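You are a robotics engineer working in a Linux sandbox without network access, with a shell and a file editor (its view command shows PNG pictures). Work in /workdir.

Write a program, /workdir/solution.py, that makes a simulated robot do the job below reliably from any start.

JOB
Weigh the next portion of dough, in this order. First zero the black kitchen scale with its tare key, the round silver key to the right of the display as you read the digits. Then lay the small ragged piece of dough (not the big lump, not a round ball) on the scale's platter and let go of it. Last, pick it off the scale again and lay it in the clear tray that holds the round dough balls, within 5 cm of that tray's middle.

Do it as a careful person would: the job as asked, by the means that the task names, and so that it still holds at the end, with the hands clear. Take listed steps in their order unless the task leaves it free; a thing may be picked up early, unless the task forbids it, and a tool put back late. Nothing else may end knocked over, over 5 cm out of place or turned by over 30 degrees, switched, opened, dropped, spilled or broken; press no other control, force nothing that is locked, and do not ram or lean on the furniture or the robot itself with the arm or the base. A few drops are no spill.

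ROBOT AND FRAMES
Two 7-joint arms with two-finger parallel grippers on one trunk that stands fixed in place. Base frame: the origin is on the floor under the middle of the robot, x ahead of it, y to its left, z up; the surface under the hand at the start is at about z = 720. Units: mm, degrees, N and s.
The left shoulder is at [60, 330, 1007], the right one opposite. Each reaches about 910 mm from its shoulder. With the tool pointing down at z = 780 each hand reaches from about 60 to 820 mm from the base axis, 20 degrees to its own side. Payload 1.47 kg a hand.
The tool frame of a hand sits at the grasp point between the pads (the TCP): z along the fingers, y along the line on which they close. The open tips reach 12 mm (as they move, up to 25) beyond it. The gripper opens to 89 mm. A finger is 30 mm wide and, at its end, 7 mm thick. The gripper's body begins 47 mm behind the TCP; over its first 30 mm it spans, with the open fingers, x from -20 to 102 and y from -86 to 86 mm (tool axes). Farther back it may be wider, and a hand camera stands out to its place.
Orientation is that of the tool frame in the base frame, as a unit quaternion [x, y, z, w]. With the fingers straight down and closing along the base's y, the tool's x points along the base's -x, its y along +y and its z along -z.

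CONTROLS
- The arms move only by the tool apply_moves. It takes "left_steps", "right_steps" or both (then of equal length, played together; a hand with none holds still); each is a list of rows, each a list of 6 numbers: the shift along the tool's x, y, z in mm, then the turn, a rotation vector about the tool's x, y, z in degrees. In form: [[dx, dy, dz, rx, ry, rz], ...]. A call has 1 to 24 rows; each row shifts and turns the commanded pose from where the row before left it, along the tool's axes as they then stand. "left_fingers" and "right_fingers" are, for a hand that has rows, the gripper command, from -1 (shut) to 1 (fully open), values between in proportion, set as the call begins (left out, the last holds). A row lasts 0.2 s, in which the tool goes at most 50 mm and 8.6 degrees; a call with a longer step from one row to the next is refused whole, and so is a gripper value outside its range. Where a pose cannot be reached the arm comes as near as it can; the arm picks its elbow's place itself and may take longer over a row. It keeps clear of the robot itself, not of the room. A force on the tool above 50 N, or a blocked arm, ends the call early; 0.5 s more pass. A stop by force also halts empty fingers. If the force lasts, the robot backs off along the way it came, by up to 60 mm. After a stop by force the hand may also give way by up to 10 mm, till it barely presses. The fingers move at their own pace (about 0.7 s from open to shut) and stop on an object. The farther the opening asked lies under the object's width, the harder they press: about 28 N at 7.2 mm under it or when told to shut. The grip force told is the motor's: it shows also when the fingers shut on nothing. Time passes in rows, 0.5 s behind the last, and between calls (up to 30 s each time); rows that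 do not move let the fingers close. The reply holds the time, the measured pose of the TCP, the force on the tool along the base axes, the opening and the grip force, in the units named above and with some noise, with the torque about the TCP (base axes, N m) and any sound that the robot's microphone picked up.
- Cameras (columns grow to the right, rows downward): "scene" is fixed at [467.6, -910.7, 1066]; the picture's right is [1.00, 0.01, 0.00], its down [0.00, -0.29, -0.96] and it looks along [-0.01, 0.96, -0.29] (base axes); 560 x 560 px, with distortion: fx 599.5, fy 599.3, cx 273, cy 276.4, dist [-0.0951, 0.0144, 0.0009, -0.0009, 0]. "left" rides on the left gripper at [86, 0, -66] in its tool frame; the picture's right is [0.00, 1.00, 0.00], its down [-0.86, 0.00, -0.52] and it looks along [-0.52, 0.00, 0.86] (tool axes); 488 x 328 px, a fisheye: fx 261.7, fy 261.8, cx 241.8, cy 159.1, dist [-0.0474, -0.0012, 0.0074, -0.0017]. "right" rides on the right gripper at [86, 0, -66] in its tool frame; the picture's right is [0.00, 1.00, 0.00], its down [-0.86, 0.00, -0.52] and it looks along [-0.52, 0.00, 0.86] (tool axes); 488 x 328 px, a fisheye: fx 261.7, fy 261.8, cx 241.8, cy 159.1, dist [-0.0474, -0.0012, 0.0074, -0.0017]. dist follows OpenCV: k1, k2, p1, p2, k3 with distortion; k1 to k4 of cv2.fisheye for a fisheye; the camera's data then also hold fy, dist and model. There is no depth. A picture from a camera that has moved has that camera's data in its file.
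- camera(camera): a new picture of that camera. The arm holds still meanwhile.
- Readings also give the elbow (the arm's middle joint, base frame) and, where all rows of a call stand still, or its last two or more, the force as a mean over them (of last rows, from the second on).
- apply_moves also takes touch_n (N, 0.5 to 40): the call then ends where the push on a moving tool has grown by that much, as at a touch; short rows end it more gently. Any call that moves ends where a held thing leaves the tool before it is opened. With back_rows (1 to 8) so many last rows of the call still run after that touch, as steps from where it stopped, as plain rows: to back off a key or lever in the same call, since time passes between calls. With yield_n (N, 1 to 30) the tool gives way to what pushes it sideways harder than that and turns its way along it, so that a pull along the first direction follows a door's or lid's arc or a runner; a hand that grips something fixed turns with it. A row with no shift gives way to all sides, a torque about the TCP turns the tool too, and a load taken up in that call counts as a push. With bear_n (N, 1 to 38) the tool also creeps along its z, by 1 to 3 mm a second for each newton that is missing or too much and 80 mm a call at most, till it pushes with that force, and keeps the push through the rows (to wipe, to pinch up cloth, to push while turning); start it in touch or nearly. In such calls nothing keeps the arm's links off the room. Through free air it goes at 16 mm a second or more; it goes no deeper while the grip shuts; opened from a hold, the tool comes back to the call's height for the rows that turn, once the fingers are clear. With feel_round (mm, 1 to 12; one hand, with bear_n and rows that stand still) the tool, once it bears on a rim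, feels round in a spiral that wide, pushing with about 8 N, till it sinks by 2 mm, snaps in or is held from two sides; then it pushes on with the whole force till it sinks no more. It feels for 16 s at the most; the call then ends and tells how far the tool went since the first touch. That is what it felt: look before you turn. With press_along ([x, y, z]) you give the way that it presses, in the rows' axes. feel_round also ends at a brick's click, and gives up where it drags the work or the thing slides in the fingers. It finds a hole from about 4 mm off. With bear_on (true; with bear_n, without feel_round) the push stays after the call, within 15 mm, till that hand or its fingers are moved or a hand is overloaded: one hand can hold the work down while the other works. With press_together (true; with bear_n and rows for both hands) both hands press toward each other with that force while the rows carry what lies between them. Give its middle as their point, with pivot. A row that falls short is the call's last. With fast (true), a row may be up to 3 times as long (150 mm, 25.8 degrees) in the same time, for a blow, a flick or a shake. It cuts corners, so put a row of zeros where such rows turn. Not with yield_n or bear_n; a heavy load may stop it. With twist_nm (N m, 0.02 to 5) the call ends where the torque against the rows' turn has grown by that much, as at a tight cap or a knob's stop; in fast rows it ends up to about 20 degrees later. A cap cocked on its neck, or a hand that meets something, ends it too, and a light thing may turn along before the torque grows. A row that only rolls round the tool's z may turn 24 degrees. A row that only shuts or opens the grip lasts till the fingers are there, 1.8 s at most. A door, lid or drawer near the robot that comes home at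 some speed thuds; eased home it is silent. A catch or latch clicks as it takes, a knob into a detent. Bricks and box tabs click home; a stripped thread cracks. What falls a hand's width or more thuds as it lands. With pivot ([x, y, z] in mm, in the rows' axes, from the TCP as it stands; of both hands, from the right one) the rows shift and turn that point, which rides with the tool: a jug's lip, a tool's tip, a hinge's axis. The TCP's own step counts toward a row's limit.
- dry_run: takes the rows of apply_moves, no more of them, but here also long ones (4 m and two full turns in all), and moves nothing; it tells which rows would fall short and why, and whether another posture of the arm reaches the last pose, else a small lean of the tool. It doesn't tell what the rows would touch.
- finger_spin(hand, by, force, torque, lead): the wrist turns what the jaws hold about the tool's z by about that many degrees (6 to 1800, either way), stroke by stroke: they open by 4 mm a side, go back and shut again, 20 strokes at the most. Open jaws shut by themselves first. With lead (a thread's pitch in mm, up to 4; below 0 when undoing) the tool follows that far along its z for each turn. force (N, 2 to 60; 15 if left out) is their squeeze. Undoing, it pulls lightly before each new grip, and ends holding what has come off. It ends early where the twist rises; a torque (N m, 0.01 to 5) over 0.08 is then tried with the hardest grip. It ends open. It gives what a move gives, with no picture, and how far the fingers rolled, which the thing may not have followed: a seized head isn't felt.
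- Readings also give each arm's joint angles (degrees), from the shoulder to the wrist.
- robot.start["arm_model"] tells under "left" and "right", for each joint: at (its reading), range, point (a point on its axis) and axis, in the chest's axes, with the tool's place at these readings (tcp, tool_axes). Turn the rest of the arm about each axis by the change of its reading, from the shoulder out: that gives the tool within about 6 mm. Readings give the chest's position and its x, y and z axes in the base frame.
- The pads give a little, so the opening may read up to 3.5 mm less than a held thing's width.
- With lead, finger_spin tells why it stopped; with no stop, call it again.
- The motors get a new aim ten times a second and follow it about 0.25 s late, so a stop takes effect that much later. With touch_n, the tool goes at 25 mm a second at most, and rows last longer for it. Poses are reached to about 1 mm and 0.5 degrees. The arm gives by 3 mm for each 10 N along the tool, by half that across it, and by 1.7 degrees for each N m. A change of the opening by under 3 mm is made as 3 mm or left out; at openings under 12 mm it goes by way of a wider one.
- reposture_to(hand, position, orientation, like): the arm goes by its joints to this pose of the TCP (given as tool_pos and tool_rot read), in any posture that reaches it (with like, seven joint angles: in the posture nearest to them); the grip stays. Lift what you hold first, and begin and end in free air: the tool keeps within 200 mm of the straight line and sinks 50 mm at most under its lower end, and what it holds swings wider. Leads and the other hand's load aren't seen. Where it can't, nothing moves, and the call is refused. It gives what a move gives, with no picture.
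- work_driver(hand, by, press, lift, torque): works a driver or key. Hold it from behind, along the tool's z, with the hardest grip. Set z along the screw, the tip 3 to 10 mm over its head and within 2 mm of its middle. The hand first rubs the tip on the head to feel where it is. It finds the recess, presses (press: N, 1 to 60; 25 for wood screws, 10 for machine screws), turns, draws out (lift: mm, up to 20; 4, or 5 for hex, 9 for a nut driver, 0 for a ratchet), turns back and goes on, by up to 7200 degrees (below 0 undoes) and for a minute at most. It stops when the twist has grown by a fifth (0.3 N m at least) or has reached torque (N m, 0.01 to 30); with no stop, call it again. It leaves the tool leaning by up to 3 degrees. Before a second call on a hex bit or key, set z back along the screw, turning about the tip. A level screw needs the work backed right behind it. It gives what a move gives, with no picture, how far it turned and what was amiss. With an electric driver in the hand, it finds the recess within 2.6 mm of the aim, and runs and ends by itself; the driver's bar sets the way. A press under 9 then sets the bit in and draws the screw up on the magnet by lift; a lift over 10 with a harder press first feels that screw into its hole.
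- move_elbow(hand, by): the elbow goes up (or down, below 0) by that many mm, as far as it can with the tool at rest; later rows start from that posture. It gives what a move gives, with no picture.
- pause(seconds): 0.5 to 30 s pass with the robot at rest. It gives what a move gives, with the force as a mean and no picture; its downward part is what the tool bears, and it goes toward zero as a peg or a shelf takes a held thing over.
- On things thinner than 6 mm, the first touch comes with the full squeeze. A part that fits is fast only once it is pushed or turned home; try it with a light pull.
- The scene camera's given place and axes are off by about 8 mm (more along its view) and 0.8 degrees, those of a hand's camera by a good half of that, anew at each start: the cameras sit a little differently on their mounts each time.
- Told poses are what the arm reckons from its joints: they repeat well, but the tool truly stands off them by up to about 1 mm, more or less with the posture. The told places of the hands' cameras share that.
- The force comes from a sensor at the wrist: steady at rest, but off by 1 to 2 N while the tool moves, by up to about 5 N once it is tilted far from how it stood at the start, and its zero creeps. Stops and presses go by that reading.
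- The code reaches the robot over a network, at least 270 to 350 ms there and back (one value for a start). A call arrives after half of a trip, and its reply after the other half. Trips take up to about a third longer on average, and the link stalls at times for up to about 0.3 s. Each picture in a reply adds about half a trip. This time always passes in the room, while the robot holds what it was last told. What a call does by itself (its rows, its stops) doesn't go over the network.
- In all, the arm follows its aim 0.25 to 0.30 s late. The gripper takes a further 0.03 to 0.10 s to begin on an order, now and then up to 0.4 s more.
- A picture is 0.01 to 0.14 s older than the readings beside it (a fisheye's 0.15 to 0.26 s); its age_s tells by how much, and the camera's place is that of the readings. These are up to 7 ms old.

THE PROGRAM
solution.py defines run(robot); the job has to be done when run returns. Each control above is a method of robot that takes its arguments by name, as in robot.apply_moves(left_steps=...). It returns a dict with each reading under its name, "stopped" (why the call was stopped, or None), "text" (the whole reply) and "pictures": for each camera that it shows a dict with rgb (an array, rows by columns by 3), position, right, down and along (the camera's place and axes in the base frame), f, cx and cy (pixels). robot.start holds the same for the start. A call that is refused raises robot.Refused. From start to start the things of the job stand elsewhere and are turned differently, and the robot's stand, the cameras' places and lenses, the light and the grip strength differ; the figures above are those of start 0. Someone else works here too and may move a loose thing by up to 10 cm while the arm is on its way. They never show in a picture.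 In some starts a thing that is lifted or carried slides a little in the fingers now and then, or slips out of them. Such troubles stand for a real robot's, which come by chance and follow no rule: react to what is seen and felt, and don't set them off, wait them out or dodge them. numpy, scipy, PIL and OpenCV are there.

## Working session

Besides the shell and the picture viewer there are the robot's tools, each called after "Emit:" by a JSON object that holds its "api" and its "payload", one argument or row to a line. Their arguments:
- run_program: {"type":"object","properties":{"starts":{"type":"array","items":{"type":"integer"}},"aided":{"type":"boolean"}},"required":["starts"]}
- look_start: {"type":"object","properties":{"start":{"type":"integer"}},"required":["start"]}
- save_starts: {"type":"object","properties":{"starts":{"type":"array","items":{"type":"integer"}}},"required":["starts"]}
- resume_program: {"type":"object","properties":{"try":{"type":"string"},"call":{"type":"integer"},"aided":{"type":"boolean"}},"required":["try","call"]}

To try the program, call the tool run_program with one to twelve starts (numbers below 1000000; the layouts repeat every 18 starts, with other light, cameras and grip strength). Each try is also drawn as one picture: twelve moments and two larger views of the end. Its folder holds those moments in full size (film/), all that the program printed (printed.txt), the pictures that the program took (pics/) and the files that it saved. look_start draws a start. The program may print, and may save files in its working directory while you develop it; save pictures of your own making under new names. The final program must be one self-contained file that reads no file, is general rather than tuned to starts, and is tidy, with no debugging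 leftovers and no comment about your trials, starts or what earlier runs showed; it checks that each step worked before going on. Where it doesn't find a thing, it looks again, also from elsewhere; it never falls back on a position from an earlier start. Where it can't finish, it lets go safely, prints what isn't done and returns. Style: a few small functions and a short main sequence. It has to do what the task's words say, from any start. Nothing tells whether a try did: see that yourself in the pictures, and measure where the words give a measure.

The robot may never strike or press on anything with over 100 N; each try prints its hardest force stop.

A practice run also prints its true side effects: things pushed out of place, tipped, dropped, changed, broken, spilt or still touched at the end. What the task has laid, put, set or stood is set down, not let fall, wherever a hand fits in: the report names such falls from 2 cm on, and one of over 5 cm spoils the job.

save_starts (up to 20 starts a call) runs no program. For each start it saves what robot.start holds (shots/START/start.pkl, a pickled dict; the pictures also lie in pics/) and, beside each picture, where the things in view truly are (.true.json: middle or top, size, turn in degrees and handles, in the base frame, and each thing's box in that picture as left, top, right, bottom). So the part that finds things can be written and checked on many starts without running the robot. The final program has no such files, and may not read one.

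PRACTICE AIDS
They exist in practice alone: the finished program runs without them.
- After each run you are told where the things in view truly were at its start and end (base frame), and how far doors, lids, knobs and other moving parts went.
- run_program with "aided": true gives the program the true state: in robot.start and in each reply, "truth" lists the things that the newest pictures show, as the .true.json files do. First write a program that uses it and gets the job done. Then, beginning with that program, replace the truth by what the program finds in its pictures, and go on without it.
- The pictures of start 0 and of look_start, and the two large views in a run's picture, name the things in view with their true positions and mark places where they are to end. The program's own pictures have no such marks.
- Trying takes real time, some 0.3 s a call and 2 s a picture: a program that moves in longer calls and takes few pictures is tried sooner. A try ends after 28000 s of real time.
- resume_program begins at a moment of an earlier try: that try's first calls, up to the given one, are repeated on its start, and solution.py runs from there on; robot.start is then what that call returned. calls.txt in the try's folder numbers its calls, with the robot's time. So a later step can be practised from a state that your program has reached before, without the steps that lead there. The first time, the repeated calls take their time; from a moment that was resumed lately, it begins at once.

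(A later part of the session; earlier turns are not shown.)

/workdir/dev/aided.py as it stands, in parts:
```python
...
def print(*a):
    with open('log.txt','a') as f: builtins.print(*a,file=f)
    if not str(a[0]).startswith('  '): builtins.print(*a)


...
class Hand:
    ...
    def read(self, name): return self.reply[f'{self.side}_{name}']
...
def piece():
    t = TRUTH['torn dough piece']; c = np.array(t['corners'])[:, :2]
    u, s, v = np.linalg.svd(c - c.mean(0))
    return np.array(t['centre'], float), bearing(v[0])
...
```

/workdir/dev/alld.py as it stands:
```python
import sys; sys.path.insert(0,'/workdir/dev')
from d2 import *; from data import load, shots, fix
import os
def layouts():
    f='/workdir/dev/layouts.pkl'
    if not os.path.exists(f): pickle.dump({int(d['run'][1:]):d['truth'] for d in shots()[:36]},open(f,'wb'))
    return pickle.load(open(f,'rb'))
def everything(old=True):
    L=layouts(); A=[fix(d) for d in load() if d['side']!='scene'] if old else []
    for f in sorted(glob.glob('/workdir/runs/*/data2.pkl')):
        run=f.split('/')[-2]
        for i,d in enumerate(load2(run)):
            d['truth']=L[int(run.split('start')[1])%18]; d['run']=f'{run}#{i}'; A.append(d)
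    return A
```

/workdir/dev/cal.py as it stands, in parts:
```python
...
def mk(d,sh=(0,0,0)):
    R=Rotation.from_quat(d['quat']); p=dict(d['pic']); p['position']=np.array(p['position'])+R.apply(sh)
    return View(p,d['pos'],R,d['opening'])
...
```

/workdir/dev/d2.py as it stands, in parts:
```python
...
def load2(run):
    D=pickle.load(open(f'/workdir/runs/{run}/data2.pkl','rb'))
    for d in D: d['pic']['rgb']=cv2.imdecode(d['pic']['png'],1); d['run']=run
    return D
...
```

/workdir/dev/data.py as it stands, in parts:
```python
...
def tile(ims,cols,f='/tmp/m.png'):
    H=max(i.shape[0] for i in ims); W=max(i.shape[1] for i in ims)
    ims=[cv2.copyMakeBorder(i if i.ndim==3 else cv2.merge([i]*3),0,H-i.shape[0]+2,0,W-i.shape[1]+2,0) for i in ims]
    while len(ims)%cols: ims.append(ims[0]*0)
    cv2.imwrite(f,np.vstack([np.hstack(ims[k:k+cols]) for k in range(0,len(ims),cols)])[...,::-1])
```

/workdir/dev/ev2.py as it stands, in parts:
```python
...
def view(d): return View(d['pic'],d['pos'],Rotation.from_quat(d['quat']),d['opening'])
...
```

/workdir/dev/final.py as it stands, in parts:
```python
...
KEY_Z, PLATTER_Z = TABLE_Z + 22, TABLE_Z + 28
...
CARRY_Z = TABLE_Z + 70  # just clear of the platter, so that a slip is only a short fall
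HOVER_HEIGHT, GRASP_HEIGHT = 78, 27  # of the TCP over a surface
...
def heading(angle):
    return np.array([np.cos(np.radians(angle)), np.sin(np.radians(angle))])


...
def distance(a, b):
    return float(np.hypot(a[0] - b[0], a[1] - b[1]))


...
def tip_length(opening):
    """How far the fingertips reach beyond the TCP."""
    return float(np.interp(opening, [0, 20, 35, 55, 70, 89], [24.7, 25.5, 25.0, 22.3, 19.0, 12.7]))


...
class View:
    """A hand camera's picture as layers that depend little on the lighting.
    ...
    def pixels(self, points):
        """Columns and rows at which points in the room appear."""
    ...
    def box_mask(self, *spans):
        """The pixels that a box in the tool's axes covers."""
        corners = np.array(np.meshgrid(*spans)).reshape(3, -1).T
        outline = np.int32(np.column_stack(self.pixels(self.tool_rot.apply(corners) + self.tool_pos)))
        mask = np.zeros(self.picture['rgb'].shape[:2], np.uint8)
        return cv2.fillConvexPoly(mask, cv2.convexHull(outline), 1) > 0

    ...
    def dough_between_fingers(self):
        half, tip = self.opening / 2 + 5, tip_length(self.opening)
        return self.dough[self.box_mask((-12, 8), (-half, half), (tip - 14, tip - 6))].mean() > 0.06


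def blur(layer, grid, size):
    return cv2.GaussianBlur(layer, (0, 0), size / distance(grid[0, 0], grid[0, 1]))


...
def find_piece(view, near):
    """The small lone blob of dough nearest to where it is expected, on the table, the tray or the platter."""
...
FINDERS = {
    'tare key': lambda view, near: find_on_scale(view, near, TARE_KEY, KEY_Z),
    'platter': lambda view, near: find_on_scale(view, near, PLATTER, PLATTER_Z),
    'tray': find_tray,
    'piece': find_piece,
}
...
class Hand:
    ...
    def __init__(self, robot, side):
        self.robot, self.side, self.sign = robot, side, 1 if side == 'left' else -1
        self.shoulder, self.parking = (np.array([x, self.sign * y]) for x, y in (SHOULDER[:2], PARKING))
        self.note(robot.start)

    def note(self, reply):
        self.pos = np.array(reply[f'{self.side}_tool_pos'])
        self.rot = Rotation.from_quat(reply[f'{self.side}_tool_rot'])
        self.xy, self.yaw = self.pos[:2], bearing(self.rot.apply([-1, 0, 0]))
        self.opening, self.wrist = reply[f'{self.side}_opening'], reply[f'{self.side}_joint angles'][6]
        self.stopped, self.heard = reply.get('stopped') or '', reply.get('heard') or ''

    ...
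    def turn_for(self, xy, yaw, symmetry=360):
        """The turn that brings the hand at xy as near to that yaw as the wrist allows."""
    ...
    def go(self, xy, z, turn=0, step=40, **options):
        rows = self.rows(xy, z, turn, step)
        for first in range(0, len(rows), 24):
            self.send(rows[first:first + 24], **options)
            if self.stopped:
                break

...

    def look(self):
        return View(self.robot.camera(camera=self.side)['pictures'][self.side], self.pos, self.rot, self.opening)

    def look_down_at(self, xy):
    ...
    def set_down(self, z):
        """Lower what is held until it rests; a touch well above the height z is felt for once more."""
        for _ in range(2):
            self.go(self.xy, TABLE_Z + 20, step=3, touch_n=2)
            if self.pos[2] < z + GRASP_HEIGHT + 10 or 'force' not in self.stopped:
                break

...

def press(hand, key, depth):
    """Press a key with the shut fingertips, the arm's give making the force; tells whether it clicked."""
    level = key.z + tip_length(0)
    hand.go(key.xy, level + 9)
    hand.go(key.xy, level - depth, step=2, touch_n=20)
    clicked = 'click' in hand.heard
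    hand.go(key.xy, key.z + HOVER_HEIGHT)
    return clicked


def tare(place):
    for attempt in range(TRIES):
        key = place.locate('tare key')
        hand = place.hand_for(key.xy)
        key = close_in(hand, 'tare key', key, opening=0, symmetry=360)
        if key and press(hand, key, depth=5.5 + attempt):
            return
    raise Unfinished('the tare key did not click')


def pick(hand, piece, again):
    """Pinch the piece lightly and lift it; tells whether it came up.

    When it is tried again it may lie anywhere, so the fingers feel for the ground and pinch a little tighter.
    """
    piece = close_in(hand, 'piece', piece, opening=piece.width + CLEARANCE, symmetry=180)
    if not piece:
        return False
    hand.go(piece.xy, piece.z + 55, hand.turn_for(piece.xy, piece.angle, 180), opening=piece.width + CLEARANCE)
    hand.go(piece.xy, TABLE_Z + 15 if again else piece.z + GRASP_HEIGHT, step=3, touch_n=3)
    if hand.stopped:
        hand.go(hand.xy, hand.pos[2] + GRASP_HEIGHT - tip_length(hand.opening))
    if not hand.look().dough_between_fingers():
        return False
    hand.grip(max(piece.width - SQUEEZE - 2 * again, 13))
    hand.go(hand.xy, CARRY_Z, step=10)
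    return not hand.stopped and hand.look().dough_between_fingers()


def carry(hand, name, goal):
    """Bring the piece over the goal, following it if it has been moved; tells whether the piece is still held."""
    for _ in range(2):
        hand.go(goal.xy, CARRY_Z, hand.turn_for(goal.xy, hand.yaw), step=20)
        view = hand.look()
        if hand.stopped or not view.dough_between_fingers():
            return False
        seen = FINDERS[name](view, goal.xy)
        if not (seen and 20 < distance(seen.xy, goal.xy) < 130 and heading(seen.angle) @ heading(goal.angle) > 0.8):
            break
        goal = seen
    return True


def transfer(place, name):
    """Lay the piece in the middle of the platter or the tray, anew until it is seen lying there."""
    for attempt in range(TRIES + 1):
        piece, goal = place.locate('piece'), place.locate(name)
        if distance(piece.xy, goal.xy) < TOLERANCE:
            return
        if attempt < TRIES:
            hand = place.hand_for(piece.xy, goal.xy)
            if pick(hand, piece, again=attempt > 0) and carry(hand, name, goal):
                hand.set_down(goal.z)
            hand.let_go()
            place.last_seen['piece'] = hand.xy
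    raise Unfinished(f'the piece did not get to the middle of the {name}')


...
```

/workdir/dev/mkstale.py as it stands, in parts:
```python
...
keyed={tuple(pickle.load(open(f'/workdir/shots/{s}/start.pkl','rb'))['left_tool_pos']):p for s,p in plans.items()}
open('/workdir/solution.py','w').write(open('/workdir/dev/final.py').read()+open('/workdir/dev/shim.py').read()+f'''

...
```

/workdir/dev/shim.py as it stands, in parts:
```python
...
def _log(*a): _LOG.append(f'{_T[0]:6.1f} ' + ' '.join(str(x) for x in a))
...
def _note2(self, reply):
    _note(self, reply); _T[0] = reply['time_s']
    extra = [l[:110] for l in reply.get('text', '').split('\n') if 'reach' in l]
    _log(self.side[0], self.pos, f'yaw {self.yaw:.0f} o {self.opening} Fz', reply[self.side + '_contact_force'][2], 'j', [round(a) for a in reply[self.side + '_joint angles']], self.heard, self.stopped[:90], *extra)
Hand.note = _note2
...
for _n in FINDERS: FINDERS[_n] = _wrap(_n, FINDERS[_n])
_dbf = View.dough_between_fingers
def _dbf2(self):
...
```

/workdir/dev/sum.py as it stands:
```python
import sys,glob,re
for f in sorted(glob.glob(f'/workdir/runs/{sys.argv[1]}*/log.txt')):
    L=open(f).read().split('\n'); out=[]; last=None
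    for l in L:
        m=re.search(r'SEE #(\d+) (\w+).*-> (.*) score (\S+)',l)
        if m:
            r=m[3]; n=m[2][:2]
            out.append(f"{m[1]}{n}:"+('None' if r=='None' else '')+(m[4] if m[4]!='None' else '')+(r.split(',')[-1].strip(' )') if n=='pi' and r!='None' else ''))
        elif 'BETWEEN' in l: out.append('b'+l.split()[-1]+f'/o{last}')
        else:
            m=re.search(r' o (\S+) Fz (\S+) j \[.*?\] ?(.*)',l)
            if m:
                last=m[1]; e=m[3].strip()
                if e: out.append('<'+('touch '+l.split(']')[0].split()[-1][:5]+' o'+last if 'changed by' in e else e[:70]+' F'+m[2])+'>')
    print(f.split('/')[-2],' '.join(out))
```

```bash
cd /workdir && cp dev/final.py dev/v5.py && python3 - <<'EOF'
p='dev/final.py'; s=open(p).read()
def rep(a,b):
    global s
    assert s.count(a)==1,a
    s=s.replace(a,b)
rep('''def blur(layer, grid, size):''','''def find_camera(view):
    """How far the camera sits off its given place, in the tool's axes, going by the dark outline of the fingers."""
    shifts = np.mgrid[-24:25:1.5, -24:25:1.5, -24:25:1.5].reshape(3, -1).T

    def light_along_outline(margin):
        x, z = 15 + margin, tip_length(view.opening) + margin
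        inner, outer = view.opening / 2 - margin, view.opening / 2 + 7 + margin
        corners = np.array([(x, outer + 1, z - 22), (x, outer, z), (x, inner, z), (-x, inner, z), (-x, inner, z - 25)])
        outline = np.linspace(corners[:-1], corners[1:], 6).reshape(-1, 3)
        points = np.vstack([outline, outline * [1, -1, 1]]) - shifts[:, None]
        columns, rows = view.pixels(points @ view.tool_rot.as_matrix().T + view.tool_pos)
        return ndimage.map_coordinates(view.light, [rows, columns], order=0, mode='nearest')

    scores = np.tanh(2 * (light_along_outline(1.5) - light_along_outline(-1.5))).mean(1)
    return shifts[scores.argmax()] if scores.max() > 0.75 else None


def blur(layer, grid, size):''')
rep('''        self.note(robot.start)

''','''        self.note(robot.start)
        self.camera_shift = None
        self.calibrate(robot.start['pictures'][side])

''')
rep('''    def look(self):
        return View(self.robot.camera(camera=self.side)['pictures'][self.side], self.pos, self.rot, self.opening)
''','''    def calibrate(self, picture):
        """Learn the camera's true place from the first picture that shows the open fingers well."""
        if self.camera_shift is None and self.opening > 85:
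            self.camera_shift = find_camera(View(picture, self.pos, self.rot, self.opening))

    def look(self):
        picture = self.robot.camera(camera=self.side)['pictures'][self.side]
        self.calibrate(picture)
        if self.camera_shift is not None:
            picture = dict(picture, position=picture['position'] + self.rot.apply(self.camera_shift))
        return View(picture, self.pos, self.rot, self.opening)
''')
rep('''def press(hand, key, depth):
    """Press a key with the shut fingertips, the arm's give making the force; tells whether it clicked."""
    level = key.z + tip_length(0)
    hand.go(key.xy, level + 9)
    hand.go(key.xy, level - depth, step=2, touch_n=20)
    clicked = 'click' in hand.heard
    hand.go(key.xy, key.z + HOVER_HEIGHT)
    return clicked


def tare(place):
''','''def press(hand, xy, depth):
    """Press a key with the shut fingertips, the arm's give making the force; tells whether it clicked."""
    level = KEY_Z + tip_length(0)
    hand.go(xy, level + 9)
    hand.go(xy, level - depth, step=2, touch_n=20)
    clicked = 'click' in hand.heard
    hand.go(xy, KEY_Z + HOVER_HEIGHT)
    return clicked


def tare(place):
    """Press the tare key; after each miss a little deeper, and to another side of where it seems to be."""
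''')
rep('''        if key and press(hand, key, depth=5.5 + attempt):
''','''        if key and press(hand, key.xy + 2 * attempt * heading(135 * attempt), depth=5.5 + attempt):
''')
open(p,'w').write(s)
p='dev/shim.py'; s=open(p).read()
rep('''_dbf = View''','''_fc = find_camera
def find_camera(view):
    r = _fc(view); _log('  CAMERA', r); return r
_dbf = View''')
open(p,'w').write(s)
EOF
awk 'length>120' dev/final.py; cat dev/final.py dev/shim.py > solution.py
cat > /tmp/p.py <<'EOF'
import sys; sys.path.insert(0,'/workdir/dev')
from cal import *
import os
L=layouts()
def one(r):
    D=load2(r); T=L[int(r.split('start')[1])%18]
    lo=[d for d in D if d['tag']=='piece' and 790<d['pos'][2]<805]
    if not lo: return None
    lo=lo[0]; hi=[d for d in D if d['side']==lo['side']][0]; sh=find_camera(mk(hi)); t=np.array(T['torn dough piece']['centre'][:2]); o=[]
    for s in((0,0,0),sh):
        p=find_piece(mk(lo,s),t); e=Rotation.from_quat(lo['quat']).inv().apply([*(p.xy-t),0]); o.append([e[0],e[1],p.width,p.angle])
    return o
R=np.array([x for x in Pool(2).map(one,[r for r in sorted(os.listdir('runs')) if r[:3] in('012','016','017','018','022')]) if x])
print(len(R),R.mean(0).round(1),R.std(0).round(1),R.min(0).round(1),R.max(0).round(1),sep='\n')
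EOF
python3 /tmp/p.py
```

```text
31
[[  0.9  -0.6  29.7 120. ]
 [  2.2   0.   29.1 119.5]]
[[2.7 2.1 1.1 0. ]
 [0.8 0.9 0.4 1.5]]
[[ -4.6  -6.6  27.6 120. ]
 [  0.8  -1.6  28.4 115. ]]
[[  7.4   3.5  32.3 120. ]
 [  4.2   2.   29.9 120. ]]
```

Emit:
{"api": "run_program", "payload": {
  "starts": [90009,720016,77,13]
}}

```text
start 90009: the program ran to its end; ended at 126 s after 66 calls; force stops 0; side effects: none; picture: runs/027_start90009/film.png
truly, at the start (base frame, mm): tare key middle [427.0, 3.0, 741.0], slid to -0.0 (shut 0.0, open 2.0); torn dough piece middle [499.0, 222.0, 727.0]; scale platter top [530.0, 50.0, 748.0], turned -90.0 degrees; free part of the ball tray top [637.0, -378.0, 723.0], turned 98.0 degrees; power key middle [427.0, 97.0, 741.0], slid to -0.0 (shut 0.0, open 2.0); kitchen scale middle [500.0, 50.0, 734.0], turned -90.0 degrees; ball tray middle [672.0, -373.0, 728.0], turned 98.0 degrees; dough ball middle [772.0, -237.0, 735.0]; dough ball middle [778.0, -267.0, 735.0]; dough ball middle [784.0, -296.0, 735.0]; dough ball middle [789.0, -326.0, 735.0]; dough ball middle [794.0, -355.0, 735.0]; dough ball middle [807.0, -233.0, 735.0]; dough ball middle [812.0, -263.0, 735.0]; dough ball middle [817.0, -293.0, 734.0]; dough ball middle [799.0, -384.0, 735.0]
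truly, at the end (base frame, mm): tare key middle [427.0, 3.0, 741.0], slid to -0.0 (shut 0.0, open 2.0); torn dough piece middle [668.0, -379.0, 733.0]; scale platter top [530.0, 50.0, 748.0], turned -90.0 degrees; free part of the ball tray top [637.0, -378.0, 723.0], turned 98.0 degrees; ball tray middle [672.0, -373.0, 728.0], turned 98.0 degrees; dough ball middle [778.0, -267.0, 735.0]; dough ball middle [772.0, -237.0, 735.0]; dough ball middle [784.0, -296.0, 735.0]; dough ball middle [789.0, -326.0, 735.0]; dough ball middle [794.0, -355.0, 735.0]; dough ball middle [799.0, -384.0, 735.0]; dough ball middle [812.0, -263.0, 735.0]; dough ball middle [807.0, -233.0, 735.0]; dough ball middle [817.0, -293.0, 734.0]; dough ball middle [820.0, -322.0, 734.0]; dough ball middle [804.0, -414.0, 735.0]
truly, parts that move: tare key slides from 0 (shut) to 2 (open) mm: -0 at the start, -0 to 1.4 on the way, -0 at the end; power key slides from 0 (shut) to 2 (open) mm: -0 at the start, -0 to -0 on the way, -0 at the end
Done: the scale was tared, and the piece was weighed and lies in the tray.

start 720016: the program ran to its end; ended at 115 s after 64 calls; force stops 0; side effects: none; picture: runs/027_start720016/film.png
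truly, at the start (base frame, mm): tare key middle [377.0, -47.0, 741.0], slid to -0.0 (shut 0.0, open 2.0); torn dough piece middle [449.0, 172.0, 727.0]; scale platter top [480.0, 0.0, 748.0], turned -90.0 degrees; free part of the ball tray top [661.0, -276.0, 723.0], turned -95.0 degrees; dough ball middle [477.0, -199.0, 735.0]; dough ball middle [480.0, -170.0, 735.0]; dough ball middle [474.0, -229.0, 735.0]; dough ball middle [483.0, -140.0, 735.0]; dough ball middle [507.0, -203.0, 735.0]; dough ball middle [510.0, -173.0, 735.0]; dough ball middle [472.0, -259.0, 735.0]; dough ball middle [505.0, -233.0, 735.0]; dough ball middle [513.0, -144.0, 735.0]; power key middle [377.0, 47.0, 741.0], slid to -0.0 (shut 0.0, open 2.0); dough ball middle [503.0, -263.0, 735.0]; dough ball middle [470.0, -289.0, 734.0]
truly, at the end (base frame, mm): tare key middle [377.0, -47.0, 741.0], slid to -0.0 (shut 0.0, open 2.0); torn dough piece middle [625.0, -273.0, 733.0]; scale platter top [481.0, 0.0, 748.0], turned -90.0 degrees; free part of the ball tray top [661.0, -276.0, 723.0], turned -95.0 degrees; dough ball middle [507.0, -203.0, 735.0]; dough ball middle [505.0, -233.0, 735.0]; dough ball middle [477.0, -199.0, 735.0]; dough ball middle [474.0, -229.0, 735.0]; dough ball middle [510.0, -173.0, 735.0]; dough ball middle [480.0, -170.0, 735.0]; dough ball middle [503.0, -263.0, 735.0]; dough ball middle [472.0, -259.0, 735.0]; dough ball middle [513.0, -144.0, 735.0]; dough ball middle [483.0, -140.0, 735.0]; dough ball middle [501.0, -292.0, 735.0]; dough ball middle [470.0, -289.0, 734.0]
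truly, parts that move: tare key slides from 0 (shut) to 2 (open) mm: -0 at the start, -0 to 1.5 on the way, -0 at the end; power key slides from 0 (shut) to 2 (open) mm: -0 at the start, -0 to -0 on the way, -0 at the end
Done: the scale was tared, and the piece was weighed and lies in the tray.

start 77: the program ran to its end; ended at 107 s after 62 calls; force stops 0; side effects: none; picture: runs/027_start77/film.png
truly, at the start (base frame, mm): tare key middle [427.0, 103.0, 741.0], slid to -0.0 (shut 0.0, open 2.0); torn dough piece middle [499.0, 322.0, 727.0]; scale platter top [530.0, 150.0, 748.0], turned -90.0 degrees; free part of the ball tray top [739.0, -235.0, 723.0], turned 78.0 degrees; power key middle [427.0, 197.0, 741.0], slid to -0.0 (shut 0.0, open 2.0); ball tray middle [773.0, -243.0, 728.0], turned 78.0 degrees; kitchen scale middle [500.0, 150.0, 734.0], turned -90.0 degrees; dough ball middle [899.0, -238.0, 735.0]; dough ball middle [894.0, -267.0, 735.0]; dough ball middle [905.0, -209.0, 735.0]; dough ball middle [888.0, -297.0, 735.0]; dough ball middle [909.0, -179.0, 735.0]; dough ball middle [883.0, -326.0, 735.0]; dough ball middle [913.0, -149.0, 735.0]; dough ball middle [876.0, -355.0, 735.0]; dough ball middle [930.0, -245.0, 734.0]
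truly, at the end (base frame, mm): tare key middle [428.0, 103.0, 741.0], slid to -0.0 (shut 0.0, open 2.0); torn dough piece middle [772.0, -246.0, 733.0]; scale platter top [531.0, 150.0, 748.0], turned -90.0 degrees; free part of the ball tray top [739.0, -235.0, 723.0], turned 78.0 degrees; ball tray middle [773.0, -243.0, 728.0], turned 78.0 degrees; power key middle [427.0, 197.0, 741.0], slid to -0.0 (shut 0.0, open 2.0); dough ball middle [899.0, -238.0, 735.0]; dough ball middle [894.0, -267.0, 735.0]; dough ball middle [905.0, -209.0, 735.0]; dough ball middle [888.0, -297.0, 735.0]; dough ball middle [909.0, -179.0, 735.0]; dough ball middle [883.0, -326.0, 735.0]; dough ball middle [913.0, -149.0, 735.0]; dough ball middle [876.0, -355.0, 735.0]; dough ball middle [930.0, -245.0, 734.0]; dough ball middle [924.0, -275.0, 735.0]
truly, parts that move: tare key slides from 0 (shut) to 2 (open) mm: -0 at the start, -0 to 1.5 on the way, -0 at the end; power key slides from 0 (shut) to 2 (open) mm: -0 at the start, -0 to -0 on the way, -0 at the end
Done: the scale was tared, and the piece was weighed and lies in the tray.

start 13: the program ran to its end; ended at 108 s after 62 calls; force stops 0; side effects: none; picture: runs/027_start13/film.png
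truly, at the start (base frame, mm): tare key middle [377.0, 53.0, 741.0], slid to -0.0 (shut 0.0, open 2.0); torn dough piece middle [449.0, 272.0, 727.0]; scale platter top [480.0, 100.0, 748.0], turned -90.0 degrees; free part of the ball tray top [652.0, -257.0, 723.0], turned 106.0 degrees; kitchen scale middle [450.0, 100.0, 734.0], turned -90.0 degrees; power key middle [377.0, 147.0, 741.0], slid to -0.0 (shut 0.0, open 2.0); ball tray middle [686.0, -248.0, 728.0], turned 106.0 degrees; dough ball middle [767.0, -100.0, 735.0]; dough ball middle [777.0, -129.0, 735.0]; dough ball middle [787.0, -157.0, 735.0]; dough ball middle [796.0, -185.0, 735.0]; dough ball middle [801.0, -92.0, 735.0]; dough ball middle [810.0, -120.0, 735.0]; dough ball middle [805.0, -213.0, 735.0]; dough ball middle [819.0, -149.0, 734.0]; dough lump middle [746.0, 355.0, 746.0]
truly, at the end (base frame, mm): tare key middle [378.0, 53.0, 741.0], slid to -0.0 (shut 0.0, open 2.0); torn dough piece middle [690.0, -249.0, 733.0]; scale platter top [481.0, 100.0, 748.0], turned -90.0 degrees; free part of the ball tray top [652.0, -257.0, 723.0], turned 106.0 degrees; ball tray middle [686.0, -248.0, 728.0], turned 106.0 degrees; dough ball middle [777.0, -129.0, 735.0]; dough ball middle [767.0, -100.0, 735.0]; dough ball middle [787.0, -157.0, 735.0]; dough ball middle [796.0, -185.0, 735.0]; dough ball middle [805.0, -213.0, 735.0]; dough ball middle [813.0, -242.0, 735.0]; dough ball middle [810.0, -120.0, 735.0]; dough ball middle [819.0, -149.0, 734.0]; dough ball middle [801.0, -92.0, 735.0]; dough ball middle [826.0, -178.0, 734.0]; dough ball middle [822.0, -271.0, 735.0]
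truly, parts that move: tare key slides from 0 (shut) to 2 (open) mm: -0 at the start, -0 to 1.5 on the way, -0 at the end; power key slides from 0 (shut) to 2 (open) mm: -0 at the start, -0 to -0 on the way, -0 at the end
Done: the scale was tared, and the piece was weighed and lies in the tray.
```

```bash
cd /workdir && ls runs | awk -F_ '{print $1}' | uniq -c | tail -4; python3 dev/sum.py 027 2>&1 | cut -c1-420; grep -H CAMERA runs/027_*/log.txt; diff <(cat dev/final.py dev/shim.py) solution.py && echo "solution.py = final + logging"; grep -hE "stopped|reach" runs/027_*/log.txt | cut -c1-200 | head -20
```

```text
      4 024
     12 025
      2 026
      4 027
027_start13 0ta:0.946 1ta:0.828 2ta:0.707 <click F7.6> 3pi:36.4 4pi:35.9 5pl:1.001 6pl:0.923 7pi:28.4 b0.28/o60.1 b0.53/o17.6 b0.5/o17.6 10pl:0.495 <touch 773.1 o17.6> 11pi:27.1 12pl:0.936 13pi:30.7 14tr:0.14 15tr:0.227 16pi:22.9 b0.28/o54.9 b0.53/o13.3 b0.46/o12.7 19tr:None0.121 <touch 750.8 o13.3> 20pi:22.7 21tr:0.231
027_start720016 0ta:1.043 1ta:0.784 2ta:0.697 <click F7.6> 3pi:33.8 4pi:35.0 5pl:1.017 6pl:0.969 7pi:29.3 b0.29/o60.9 b0.56/o18.3 b0.56/o18.3 10pl:0.573 <touch 7.731 o18.3> 11pi:27.5 12pl:0.968 13pi:29.0 14tr:0.152 15tr:0.248 16pi:23.1 b0.29/o54.9 b0.54/o13.2 b0.22/o13.2 19tr:None0.132 <touch 749.8 o13.2> 20pi:22.0 21tr:0.249
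027_start77 0ta:0.798 1ta:0.748 2ta:0.64 <click F6.5> 3pi:36.7 4pi:35.6 5pl:0.725 6pi:28.5 b0.29/o60.8 b0.56/o20.0 b0.53/o20.0 9pl:0.509 <touch 772.5 o20.0> 10pi:29.4 11pl:0.928 12pi:30.2 13tr:None 14tr:0.227 15tr:0.241 16pi:23.6 b0.28/o56.0 b0.53/o14.0 b0.52/o14.0 19tr:None0.118 <touch 749.6 o14.0> 20pi:22.1 21tr:0.243
027_start90009 0ta:0.746 1ta:0.766 2ta:0.695 <click F4.2> 3pi:35.2 4pi:34.6 5pl:0.716 6pl:0.935 7pi:29.3 b0.27/o60.7 b0.53/o18.4 b0.51/o18.4 10pl:0.489 <touch 773.1 o18.4> 11pi:29.0 12pl:0.936 13pi:29.3 14tr:None 15tr:0.184 16tr:0.195 17pi:22.6 b0.27/o54.7 b0.48/o12.9 b0.18/o12.4 20tr:None0.125 <touch 751.3 o12.9> 21pi:21.4 22tr:0.192
runs/027_start13/log.txt:   0.0   CAMERA [-4.5  0.   9. ]
runs/027_start13/log.txt:   0.0   CAMERA [-6.  -1.5  9. ]
runs/027_start720016/log.txt:   0.0   CAMERA [-7.5  1.5  4.5]
runs/027_start720016/log.txt:   0.0   CAMERA [-7.5 -4.5  9. ]
runs/027_start77/log.txt:   0.0   CAMERA [ 0.  0. -3.]
runs/027_start77/log.txt:   0.0   CAMERA [-6.   0.  19.5]
runs/027_start90009/log.txt:   0.0   CAMERA [ 1.5  3.  -1.5]
runs/027_start90009/log.txt:   0.0   CAMERA [ 3.  10.5 -4.5]
solution.py = final + logging
  55.7 l [477.4  96.4 773.1] yaw 120 o 17.6 Fz 0.8 j [-1, 23, 30, 126, -21, 35, -16]  stopped in row 8 (left hand): the force on the tool changed by as much as was asked; the c
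 100.1 r [ 688.6 -246.1  750.8] yaw -60 o 13.3 Fz 1.5 j [1, 48, 9, 84, -9, 48, -107]  stopped in row 15 (right hand): the force on the tool changed by as much as was asked; the
  63.7 l [ 4.795e+02 -1.000e-01  7.731e+02] yaw 120 o 18.3 Fz 1.5 j [17, 30, 23, 113, -18, 40, -10]  stopped in row 8 (left hand): the force on the tool changed by as much as was asked; the c
 106.0 r [ 623.3 -270.6  749.8] yaw -60 o 13.2 Fz 0.5 j [-6, 37, 13, 104, -13, 40, -106]  stopped in row 17 (right hand): the force on the tool changed by as much as was asked; the
  50.5 l [528.  144.6 772.5] yaw 120 o 20.0 Fz 1.0 j [2, 25, 20, 121, -14, 36, -29]  stopped in row 8 (left hand): the force on the tool changed by as much as was asked; the c
  98.9 r [ 770.9 -243.2  749.6] yaw -60 o 14.0 Fz 0.9 j [4, 67, 6, 49, -6, 62, -111]  stopped in row 17 (right hand): the force on the tool changed by as much as was asked; the
  66.5 l [531.5  47.6 773.1] yaw 120 o 18.4 Fz 0.5 j [19, 31, 12, 110, -10, 40, -22]  stopped in row 8 (left hand): the force on the tool changed by as much as was asked; the c
 117.2 r [ 665.  -374.5  751.3] yaw -60 o 12.9 Fz 1.3 j [-9, 42, 6, 93, -6, 45, -121]  stopped in row 16 (right hand): the force on the tool changed by as much as was asked; the
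```

```bash
cd /workdir && cat > /tmp/b.py <<'EOF'
import sys; sys.path.insert(0,'/workdir/dev')
from cal import *; from data import tile
ims=[]
for run,idx in (('027_start720016',(18,19)),('027_start90009',(19,20)),('027_start13',(18,19)),('024_start24',(22,23))):
    D=load2(run)
    for i in idx:
        d=D[i]; v=mk(d); half,tip=v.opening/2+5,tip_length(v.opening); m=v.box_mask((-12,8),(-half,half),(tip-14,tip-6))
        a=d['pic']['rgb'].copy(); b=a.copy(); b[v.dough]=(0,255,0); b[m&~ndimage.binary_erosion(m)]=(255,0,0)
        im=cv2.resize(np.hstack([a[140:300,160:320],b[140:300,160:320]]),None,fx=1.2,fy=1.2); cv2.putText(im,f'{run[4:]} #{i} {v.dough[m].mean():.2f}',(4,14),0,.5,(255,255,0),1); ims.append(im)
tile(ims,4)
EOF
python3 /tmp/b.py; grep -ho "BETWEEN.*" runs/0{17,18,22,24,27}_*/log.txt | awk '{print $3}' | sort -n | head -30 | tr '\n' ' '
```

```text
0.0 0.01 0.13 0.15 0.15 0.16 0.17 0.18 0.22 0.23 0.23 0.24 0.24 0.25 0.26 0.26 0.27 0.27 0.27 0.27 0.27 0.27 0.27 0.28 0.28 0.28 0.28 0.28 0.28 0.28 
```

View /tmp/m.png

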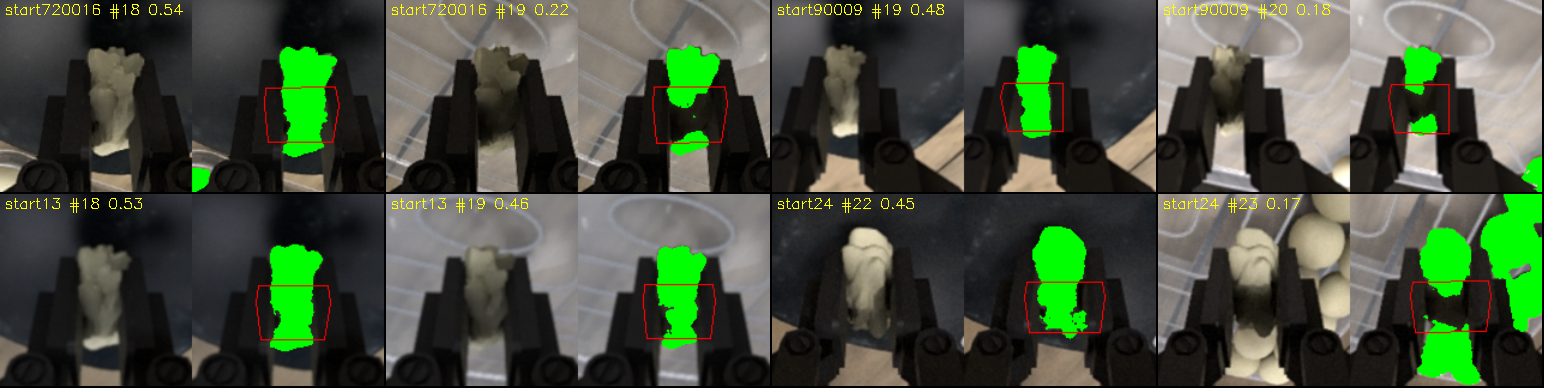

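```bash
cd /workdir && python3 - <<'EOF'
p='dev/final.py'; s=open(p).read()
def rep(a,b):
    global s
    assert s.count(a)==1,a
    s=s.replace(a,b)
rep('''    return not hand.stopped and hand.look().dough_between_fingers()
''','''    held = not hand.stopped and hand.look().dough_between_fingers()
    if not held:
        hand.set_down(piece.z)  # shadow can hide the piece, so the fingers never open in the air
    return held
''')
rep('''    """Bring the piece over the goal, following it if it has been moved; tells whether the piece is still held."""
    for _ in range(2):
        hand.go(goal.xy, CARRY_Z, hand.turn_for(goal.xy, hand.yaw), step=20)
        view = hand.look()
        if hand.stopped or not view.dough_between_fingers():
            return False
        seen = FINDERS[name](view, goal.xy)
        if not (seen and 20 < distance(seen.xy, goal.xy) < 130 and heading(seen.angle) @ heading(goal.angle) > 0.8):
            break
        goal = seen
    return True
''','''    """Bring the piece over the goal, following it if it has been moved."""
    for _ in range(2):
        hand.go(goal.xy, CARRY_Z, hand.turn_for(goal.xy, hand.yaw), step=20)
        seen = not hand.stopped and FINDERS[name](hand.look(), goal.xy)
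        if not (seen and 20 < distance(seen.xy, goal.xy) < 130 and heading(seen.angle) @ heading(goal.angle) > 0.8):
            return
        goal = seen
''')
rep('''            if pick(hand, piece, again=attempt > 0) and carry(hand, name, goal):
                hand.set_down(goal.z)
''','''            if pick(hand, piece, again=attempt > 0):
                carry(hand, name, goal)
                hand.set_down(goal.z)
''')
open(p,'w').write(s)
p='dev/shim.py'; s=open(p).read()
rep("""'j', [round""","""'G', reply[self.side + '_grasp_force'], 'j', [round""")
open(p,'w').write(s)
EOF
awk 'length>120' dev/final.py; cat dev/final.py dev/shim.py > solution.py; sed -n '/^def pick/,/^def withdraw/p' dev/final.py
```

```text
def pick(hand, piece, again):
    """Pinch the piece lightly and lift it; tells whether it came up.

    When it is tried again it may lie anywhere, so the fingers feel for the ground and pinch a little tighter.
    """
    piece = close_in(hand, 'piece', piece, opening=piece.width + CLEARANCE, symmetry=180)
    if not piece:
        return False
    hand.go(piece.xy, piece.z + 55, hand.turn_for(piece.xy, piece.angle, 180), opening=piece.width + CLEARANCE)
    hand.go(piece.xy, TABLE_Z + 15 if again else piece.z + GRASP_HEIGHT, step=3, touch_n=3)
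    if hand.stopped:
        hand.go(hand.xy, hand.pos[2] + GRASP_HEIGHT - tip_length(hand.opening))
    if not hand.look().dough_between_fingers():
        return False
    hand.grip(max(piece.width - SQUEEZE - 2 * again, 13))
    hand.go(hand.xy, CARRY_Z, step=10)
    held = not hand.stopped and hand.look().dough_between_fingers()
    if not held:
        hand.set_down(piece.z)  # shadow can hide the piece, so the fingers never open in the air
    return held


def carry(hand, name, goal):
    """Bring the piece over the goal, following it if it has been moved."""
    for _ in range(2):
        hand.go(goal.xy, CARRY_Z, hand.turn_for(goal.xy, hand.yaw), step=20)
        seen = not hand.stopped and FINDERS[name](hand.look(), goal.xy)
        if not (seen and 20 < distance(seen.xy, goal.xy) < 130 and heading(seen.angle) @ heading(goal.angle) > 0.8):
            return
        goal = seen


def transfer(place, name):
    """Lay the piece in the middle of the platter or the tray, anew until it is seen lying there."""
    for attempt in range(TRIES + 1):
        piece, goal = place.locate('piece'), place.locate(name)
        if distance(piece.xy, goal.xy) < TOLERANCE:
            return
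        if attempt < TRIES:
            hand = place.hand_for(piece.xy, goal.xy)
            if pick(hand, piece, again=attempt > 0):
                carry(hand, name, goal)
                hand.set_down(goal.z)
            hand.let_go()
            place.last_seen['piece'] = hand.xy
    raise Unfinished(f'the piece did not get to the middle of the {name}')


def withdraw(place):
```

Emit:
{"api": "run_program", "payload": {
  "starts": [123453,234574,345678,456791]
}}

```text
start 123453: the program ran to its end; ended at 172 s after 90 calls; force stops 0; side effects: none; picture: runs/028_start123453/film.png
truly, at the start (base frame, mm): tare key middle [427.0, 3.0, 741.0], slid to -0.0 (shut 0.0, open 2.0); torn dough piece middle [499.0, 222.0, 727.0]; scale platter top [530.0, 50.0, 748.0], turned -90.0 degrees; free part of the ball tray top [637.0, -378.0, 723.0], turned 98.0 degrees; kitchen scale middle [500.0, 50.0, 734.0], turned -90.0 degrees; power key middle [427.0, 97.0, 741.0], slid to -0.0 (shut 0.0, open 2.0); dough lump middle [796.0, 305.0, 746.0]; dough tray middle [803.0, 274.0, 728.0], turned 88.0 degrees; ball tray middle [672.0, -373.0, 728.0], turned 98.0 degrees
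truly, at the end (base frame, mm): tare key middle [428.0, 3.0, 741.0], slid to -0.0 (shut 0.0, open 2.0); torn dough piece middle [669.0, -376.0, 733.0]; scale platter top [531.0, 50.0, 748.0], turned -90.0 degrees; free part of the ball tray top [637.0, -378.0, 723.0], turned 98.0 degrees; ball tray middle [672.0, -373.0, 728.0], turned 98.0 degrees; dough ball middle [778.0, -267.0, 735.0]; dough ball middle [772.0, -237.0, 735.0]; dough ball middle [784.0, -296.0, 735.0]; dough ball middle [789.0, -326.0, 735.0]; dough ball middle [794.0, -355.0, 735.0]; dough ball middle [812.0, -263.0, 735.0]; dough ball middle [799.0, -384.0, 735.0]; dough ball middle [807.0, -233.0, 735.0]; dough ball middle [817.0, -293.0, 734.0]; dough ball middle [820.0, -322.0, 734.0]; dough ball middle [804.0, -414.0, 735.0]
truly, parts that move: tare key slides from 0 (shut) to 2 (open) mm: -0 at the start, -0 to 1.5 on the way, -0 at the end; power key slides from 0 (shut) to 2 (open) mm: -0 at the start, -0 to -0 on the way, -0 at the end
Done: the scale was tared, and the piece was weighed and lies in the tray.

start 234574: the program ran to its end; ended at 129 s after 66 calls; force stops 0; side effects: none; picture: runs/028_start234574/film.png
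truly, at the start (base frame, mm): tare key middle [377.0, -47.0, 741.0], slid to -0.0 (shut 0.0, open 2.0); torn dough piece middle [449.0, 172.0, 727.0]; scale platter top [480.0, 0.0, 748.0], turned -90.0 degrees; free part of the ball tray top [661.0, -276.0, 723.0], turned -95.0 degrees; dough ball middle [474.0, -229.0, 735.0]; dough ball middle [472.0, -259.0, 735.0]; dough ball middle [505.0, -233.0, 735.0]; dough ball middle [503.0, -263.0, 735.0]; dough ball middle [477.0, -199.0, 735.0]; dough ball middle [507.0, -203.0, 735.0]; dough ball middle [470.0, -289.0, 734.0]; dough ball middle [501.0, -292.0, 735.0]; dough ball middle [480.0, -170.0, 735.0]; dough ball middle [510.0, -173.0, 735.0]; dough ball middle [467.0, -318.0, 734.0]; dough ball middle [500.0, -323.0, 735.0]
truly, at the end (base frame, mm): tare key middle [378.0, -47.0, 741.0], slid to -0.0 (shut 0.0, open 2.0); torn dough piece middle [626.0, -272.0, 734.0]; scale platter top [481.0, 0.0, 748.0], turned -90.0 degrees; free part of the ball tray top [661.0, -276.0, 723.0], turned -95.0 degrees; dough ball middle [507.0, -203.0, 735.0]; dough ball middle [505.0, -233.0, 735.0]; dough ball middle [477.0, -199.0, 735.0]; dough ball middle [474.0, -229.0, 735.0]; dough ball middle [510.0, -173.0, 735.0]; dough ball middle [480.0, -170.0, 735.0]; dough ball middle [503.0, -263.0, 735.0]; dough ball middle [472.0, -259.0, 735.0]; dough ball middle [513.0, -144.0, 735.0]; dough ball middle [483.0, -140.0, 735.0]; dough ball middle [501.0, -292.0, 735.0]; dough ball middle [470.0, -289.0, 734.0]
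truly, parts that move: tare key slides from 0 (shut) to 2 (open) mm: -0 at the start, -0 to 1.5 on the way, -0 at the end; power key slides from 0 (shut) to 2 (open) mm: -0 at the start, -0 to -0 on the way, -0 at the end
Done: the scale was tared, and the piece was weighed and lies in the tray.

start 345678: the program ran to its end; ended at 101 s after 60 calls; force stops 0; side effects: none; picture: runs/028_start345678/film.png
truly, at the start (base frame, mm): tare key middle [377.0, 103.0, 741.0], slid to -0.0 (shut 0.0, open 2.0); torn dough piece middle [449.0, 322.0, 727.0]; scale platter top [480.0, 150.0, 748.0], turned -90.0 degrees; free part of the ball tray top [602.0, -150.0, 723.0], turned -87.0 degrees; dough ball middle [440.0, -100.0, 735.0]; dough ball middle [442.0, -129.0, 735.0]; dough ball middle [438.0, -70.0, 735.0]; ball tray middle [567.0, -152.0, 728.0], turned -87.0 degrees; dough ball middle [444.0, -160.0, 735.0]; dough ball middle [437.0, -40.0, 735.0]; dough ball middle [446.0, -189.0, 735.0]; dough ball middle [409.0, -100.0, 735.0]; dough ball middle [411.0, -130.0, 735.0]; dough ball middle [408.0, -71.0, 735.0]; dough ball middle [413.0, -160.0, 735.0]; dough ball middle [406.0, -40.0, 735.0]
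truly, at the end (base frame, mm): tare key middle [378.0, 103.0, 741.0], slid to -0.0 (shut 0.0, open 2.0); torn dough piece middle [563.0, -153.0, 733.0]; scale platter top [481.0, 150.0, 748.0], turned -90.0 degrees; free part of the ball tray top [602.0, -150.0, 723.0], turned -87.0 degrees; dough ball middle [440.0, -100.0, 735.0]; dough ball middle [442.0, -129.0, 735.0]; dough ball middle [409.0, -100.0, 735.0]; dough ball middle [411.0, -130.0, 735.0]; dough ball middle [438.0, -70.0, 735.0]; dough ball middle [444.0, -160.0, 735.0]; dough ball middle [408.0, -71.0, 735.0]; dough ball middle [413.0, -160.0, 735.0]; dough ball middle [437.0, -40.0, 735.0]; dough ball middle [446.0, -189.0, 735.0]; dough ball middle [415.0, -190.0, 734.0]; dough ball middle [406.0, -40.0, 735.0]
truly, parts that move: tare key slides from 0 (shut) to 2 (open) mm: -0 at the start, -0 to 1.5 on the way, -0 at the end; power key slides from 0 (shut) to 2 (open) mm: -0 at the start, -0 to -0 on the way, -0 at the end
Done: the scale was tared, and the piece was weighed and lies in the tray.

start 456791: the program ran to its end; ended at 110 s after 62 calls; force stops 0; side effects: none; picture: runs/028_start456791/film.png
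truly, at the start (base frame, mm): tare key middle [427.0, 103.0, 741.0], slid to -0.0 (shut 0.0, open 2.0); torn dough piece middle [499.0, 322.0, 727.0]; scale platter top [531.0, 150.0, 748.0], turned -90.0 degrees; free part of the ball tray top [739.0, -236.0, 723.0], turned 78.0 degrees; power key middle [427.0, 197.0, 741.0], slid to -0.0 (shut 0.0, open 2.0); kitchen scale middle [501.0, 150.0, 734.0], turned -90.0 degrees; dough lump middle [796.0, 405.0, 746.0]; dough tray middle [803.0, 374.0, 728.0], turned 88.0 degrees; ball tray middle [773.0, -243.0, 728.0], turned 78.0 degrees
truly, at the end (base frame, mm): tare key middle [427.0, 103.0, 741.0], slid to -0.0 (shut 0.0, open 2.0); torn dough piece middle [770.0, -249.0, 733.0]; scale platter top [531.0, 150.0, 748.0], turned -90.0 degrees; free part of the ball tray top [739.0, -236.0, 723.0], turned 78.0 degrees; ball tray middle [773.0, -243.0, 728.0], turned 78.0 degrees; power key middle [427.0, 197.0, 741.0], slid to -0.0 (shut 0.0, open 2.0); dough ball middle [899.0, -239.0, 735.0]; dough ball middle [894.0, -268.0, 735.0]; dough ball middle [905.0, -209.0, 735.0]; dough ball middle [888.0, -297.0, 735.0]; dough ball middle [908.0, -179.0, 735.0]; dough ball middle [882.0, -326.0, 735.0]; dough ball middle [913.0, -149.0, 735.0]; dough ball middle [876.0, -356.0, 735.0]; dough ball middle [930.0, -246.0, 734.0]; dough ball middle [924.0, -275.0, 735.0]
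truly, parts that move: tare key slides from 0 (shut) to 2 (open) mm: -0 at the start, -0 to 1.5 on the way, -0 at the end; power key slides from 0 (shut) to 2 (open) mm: -0 at the start, -0 to -0 on the way, -0 at the end
Done: the scale was tared, and the piece was weighed and lies in the tray.
```

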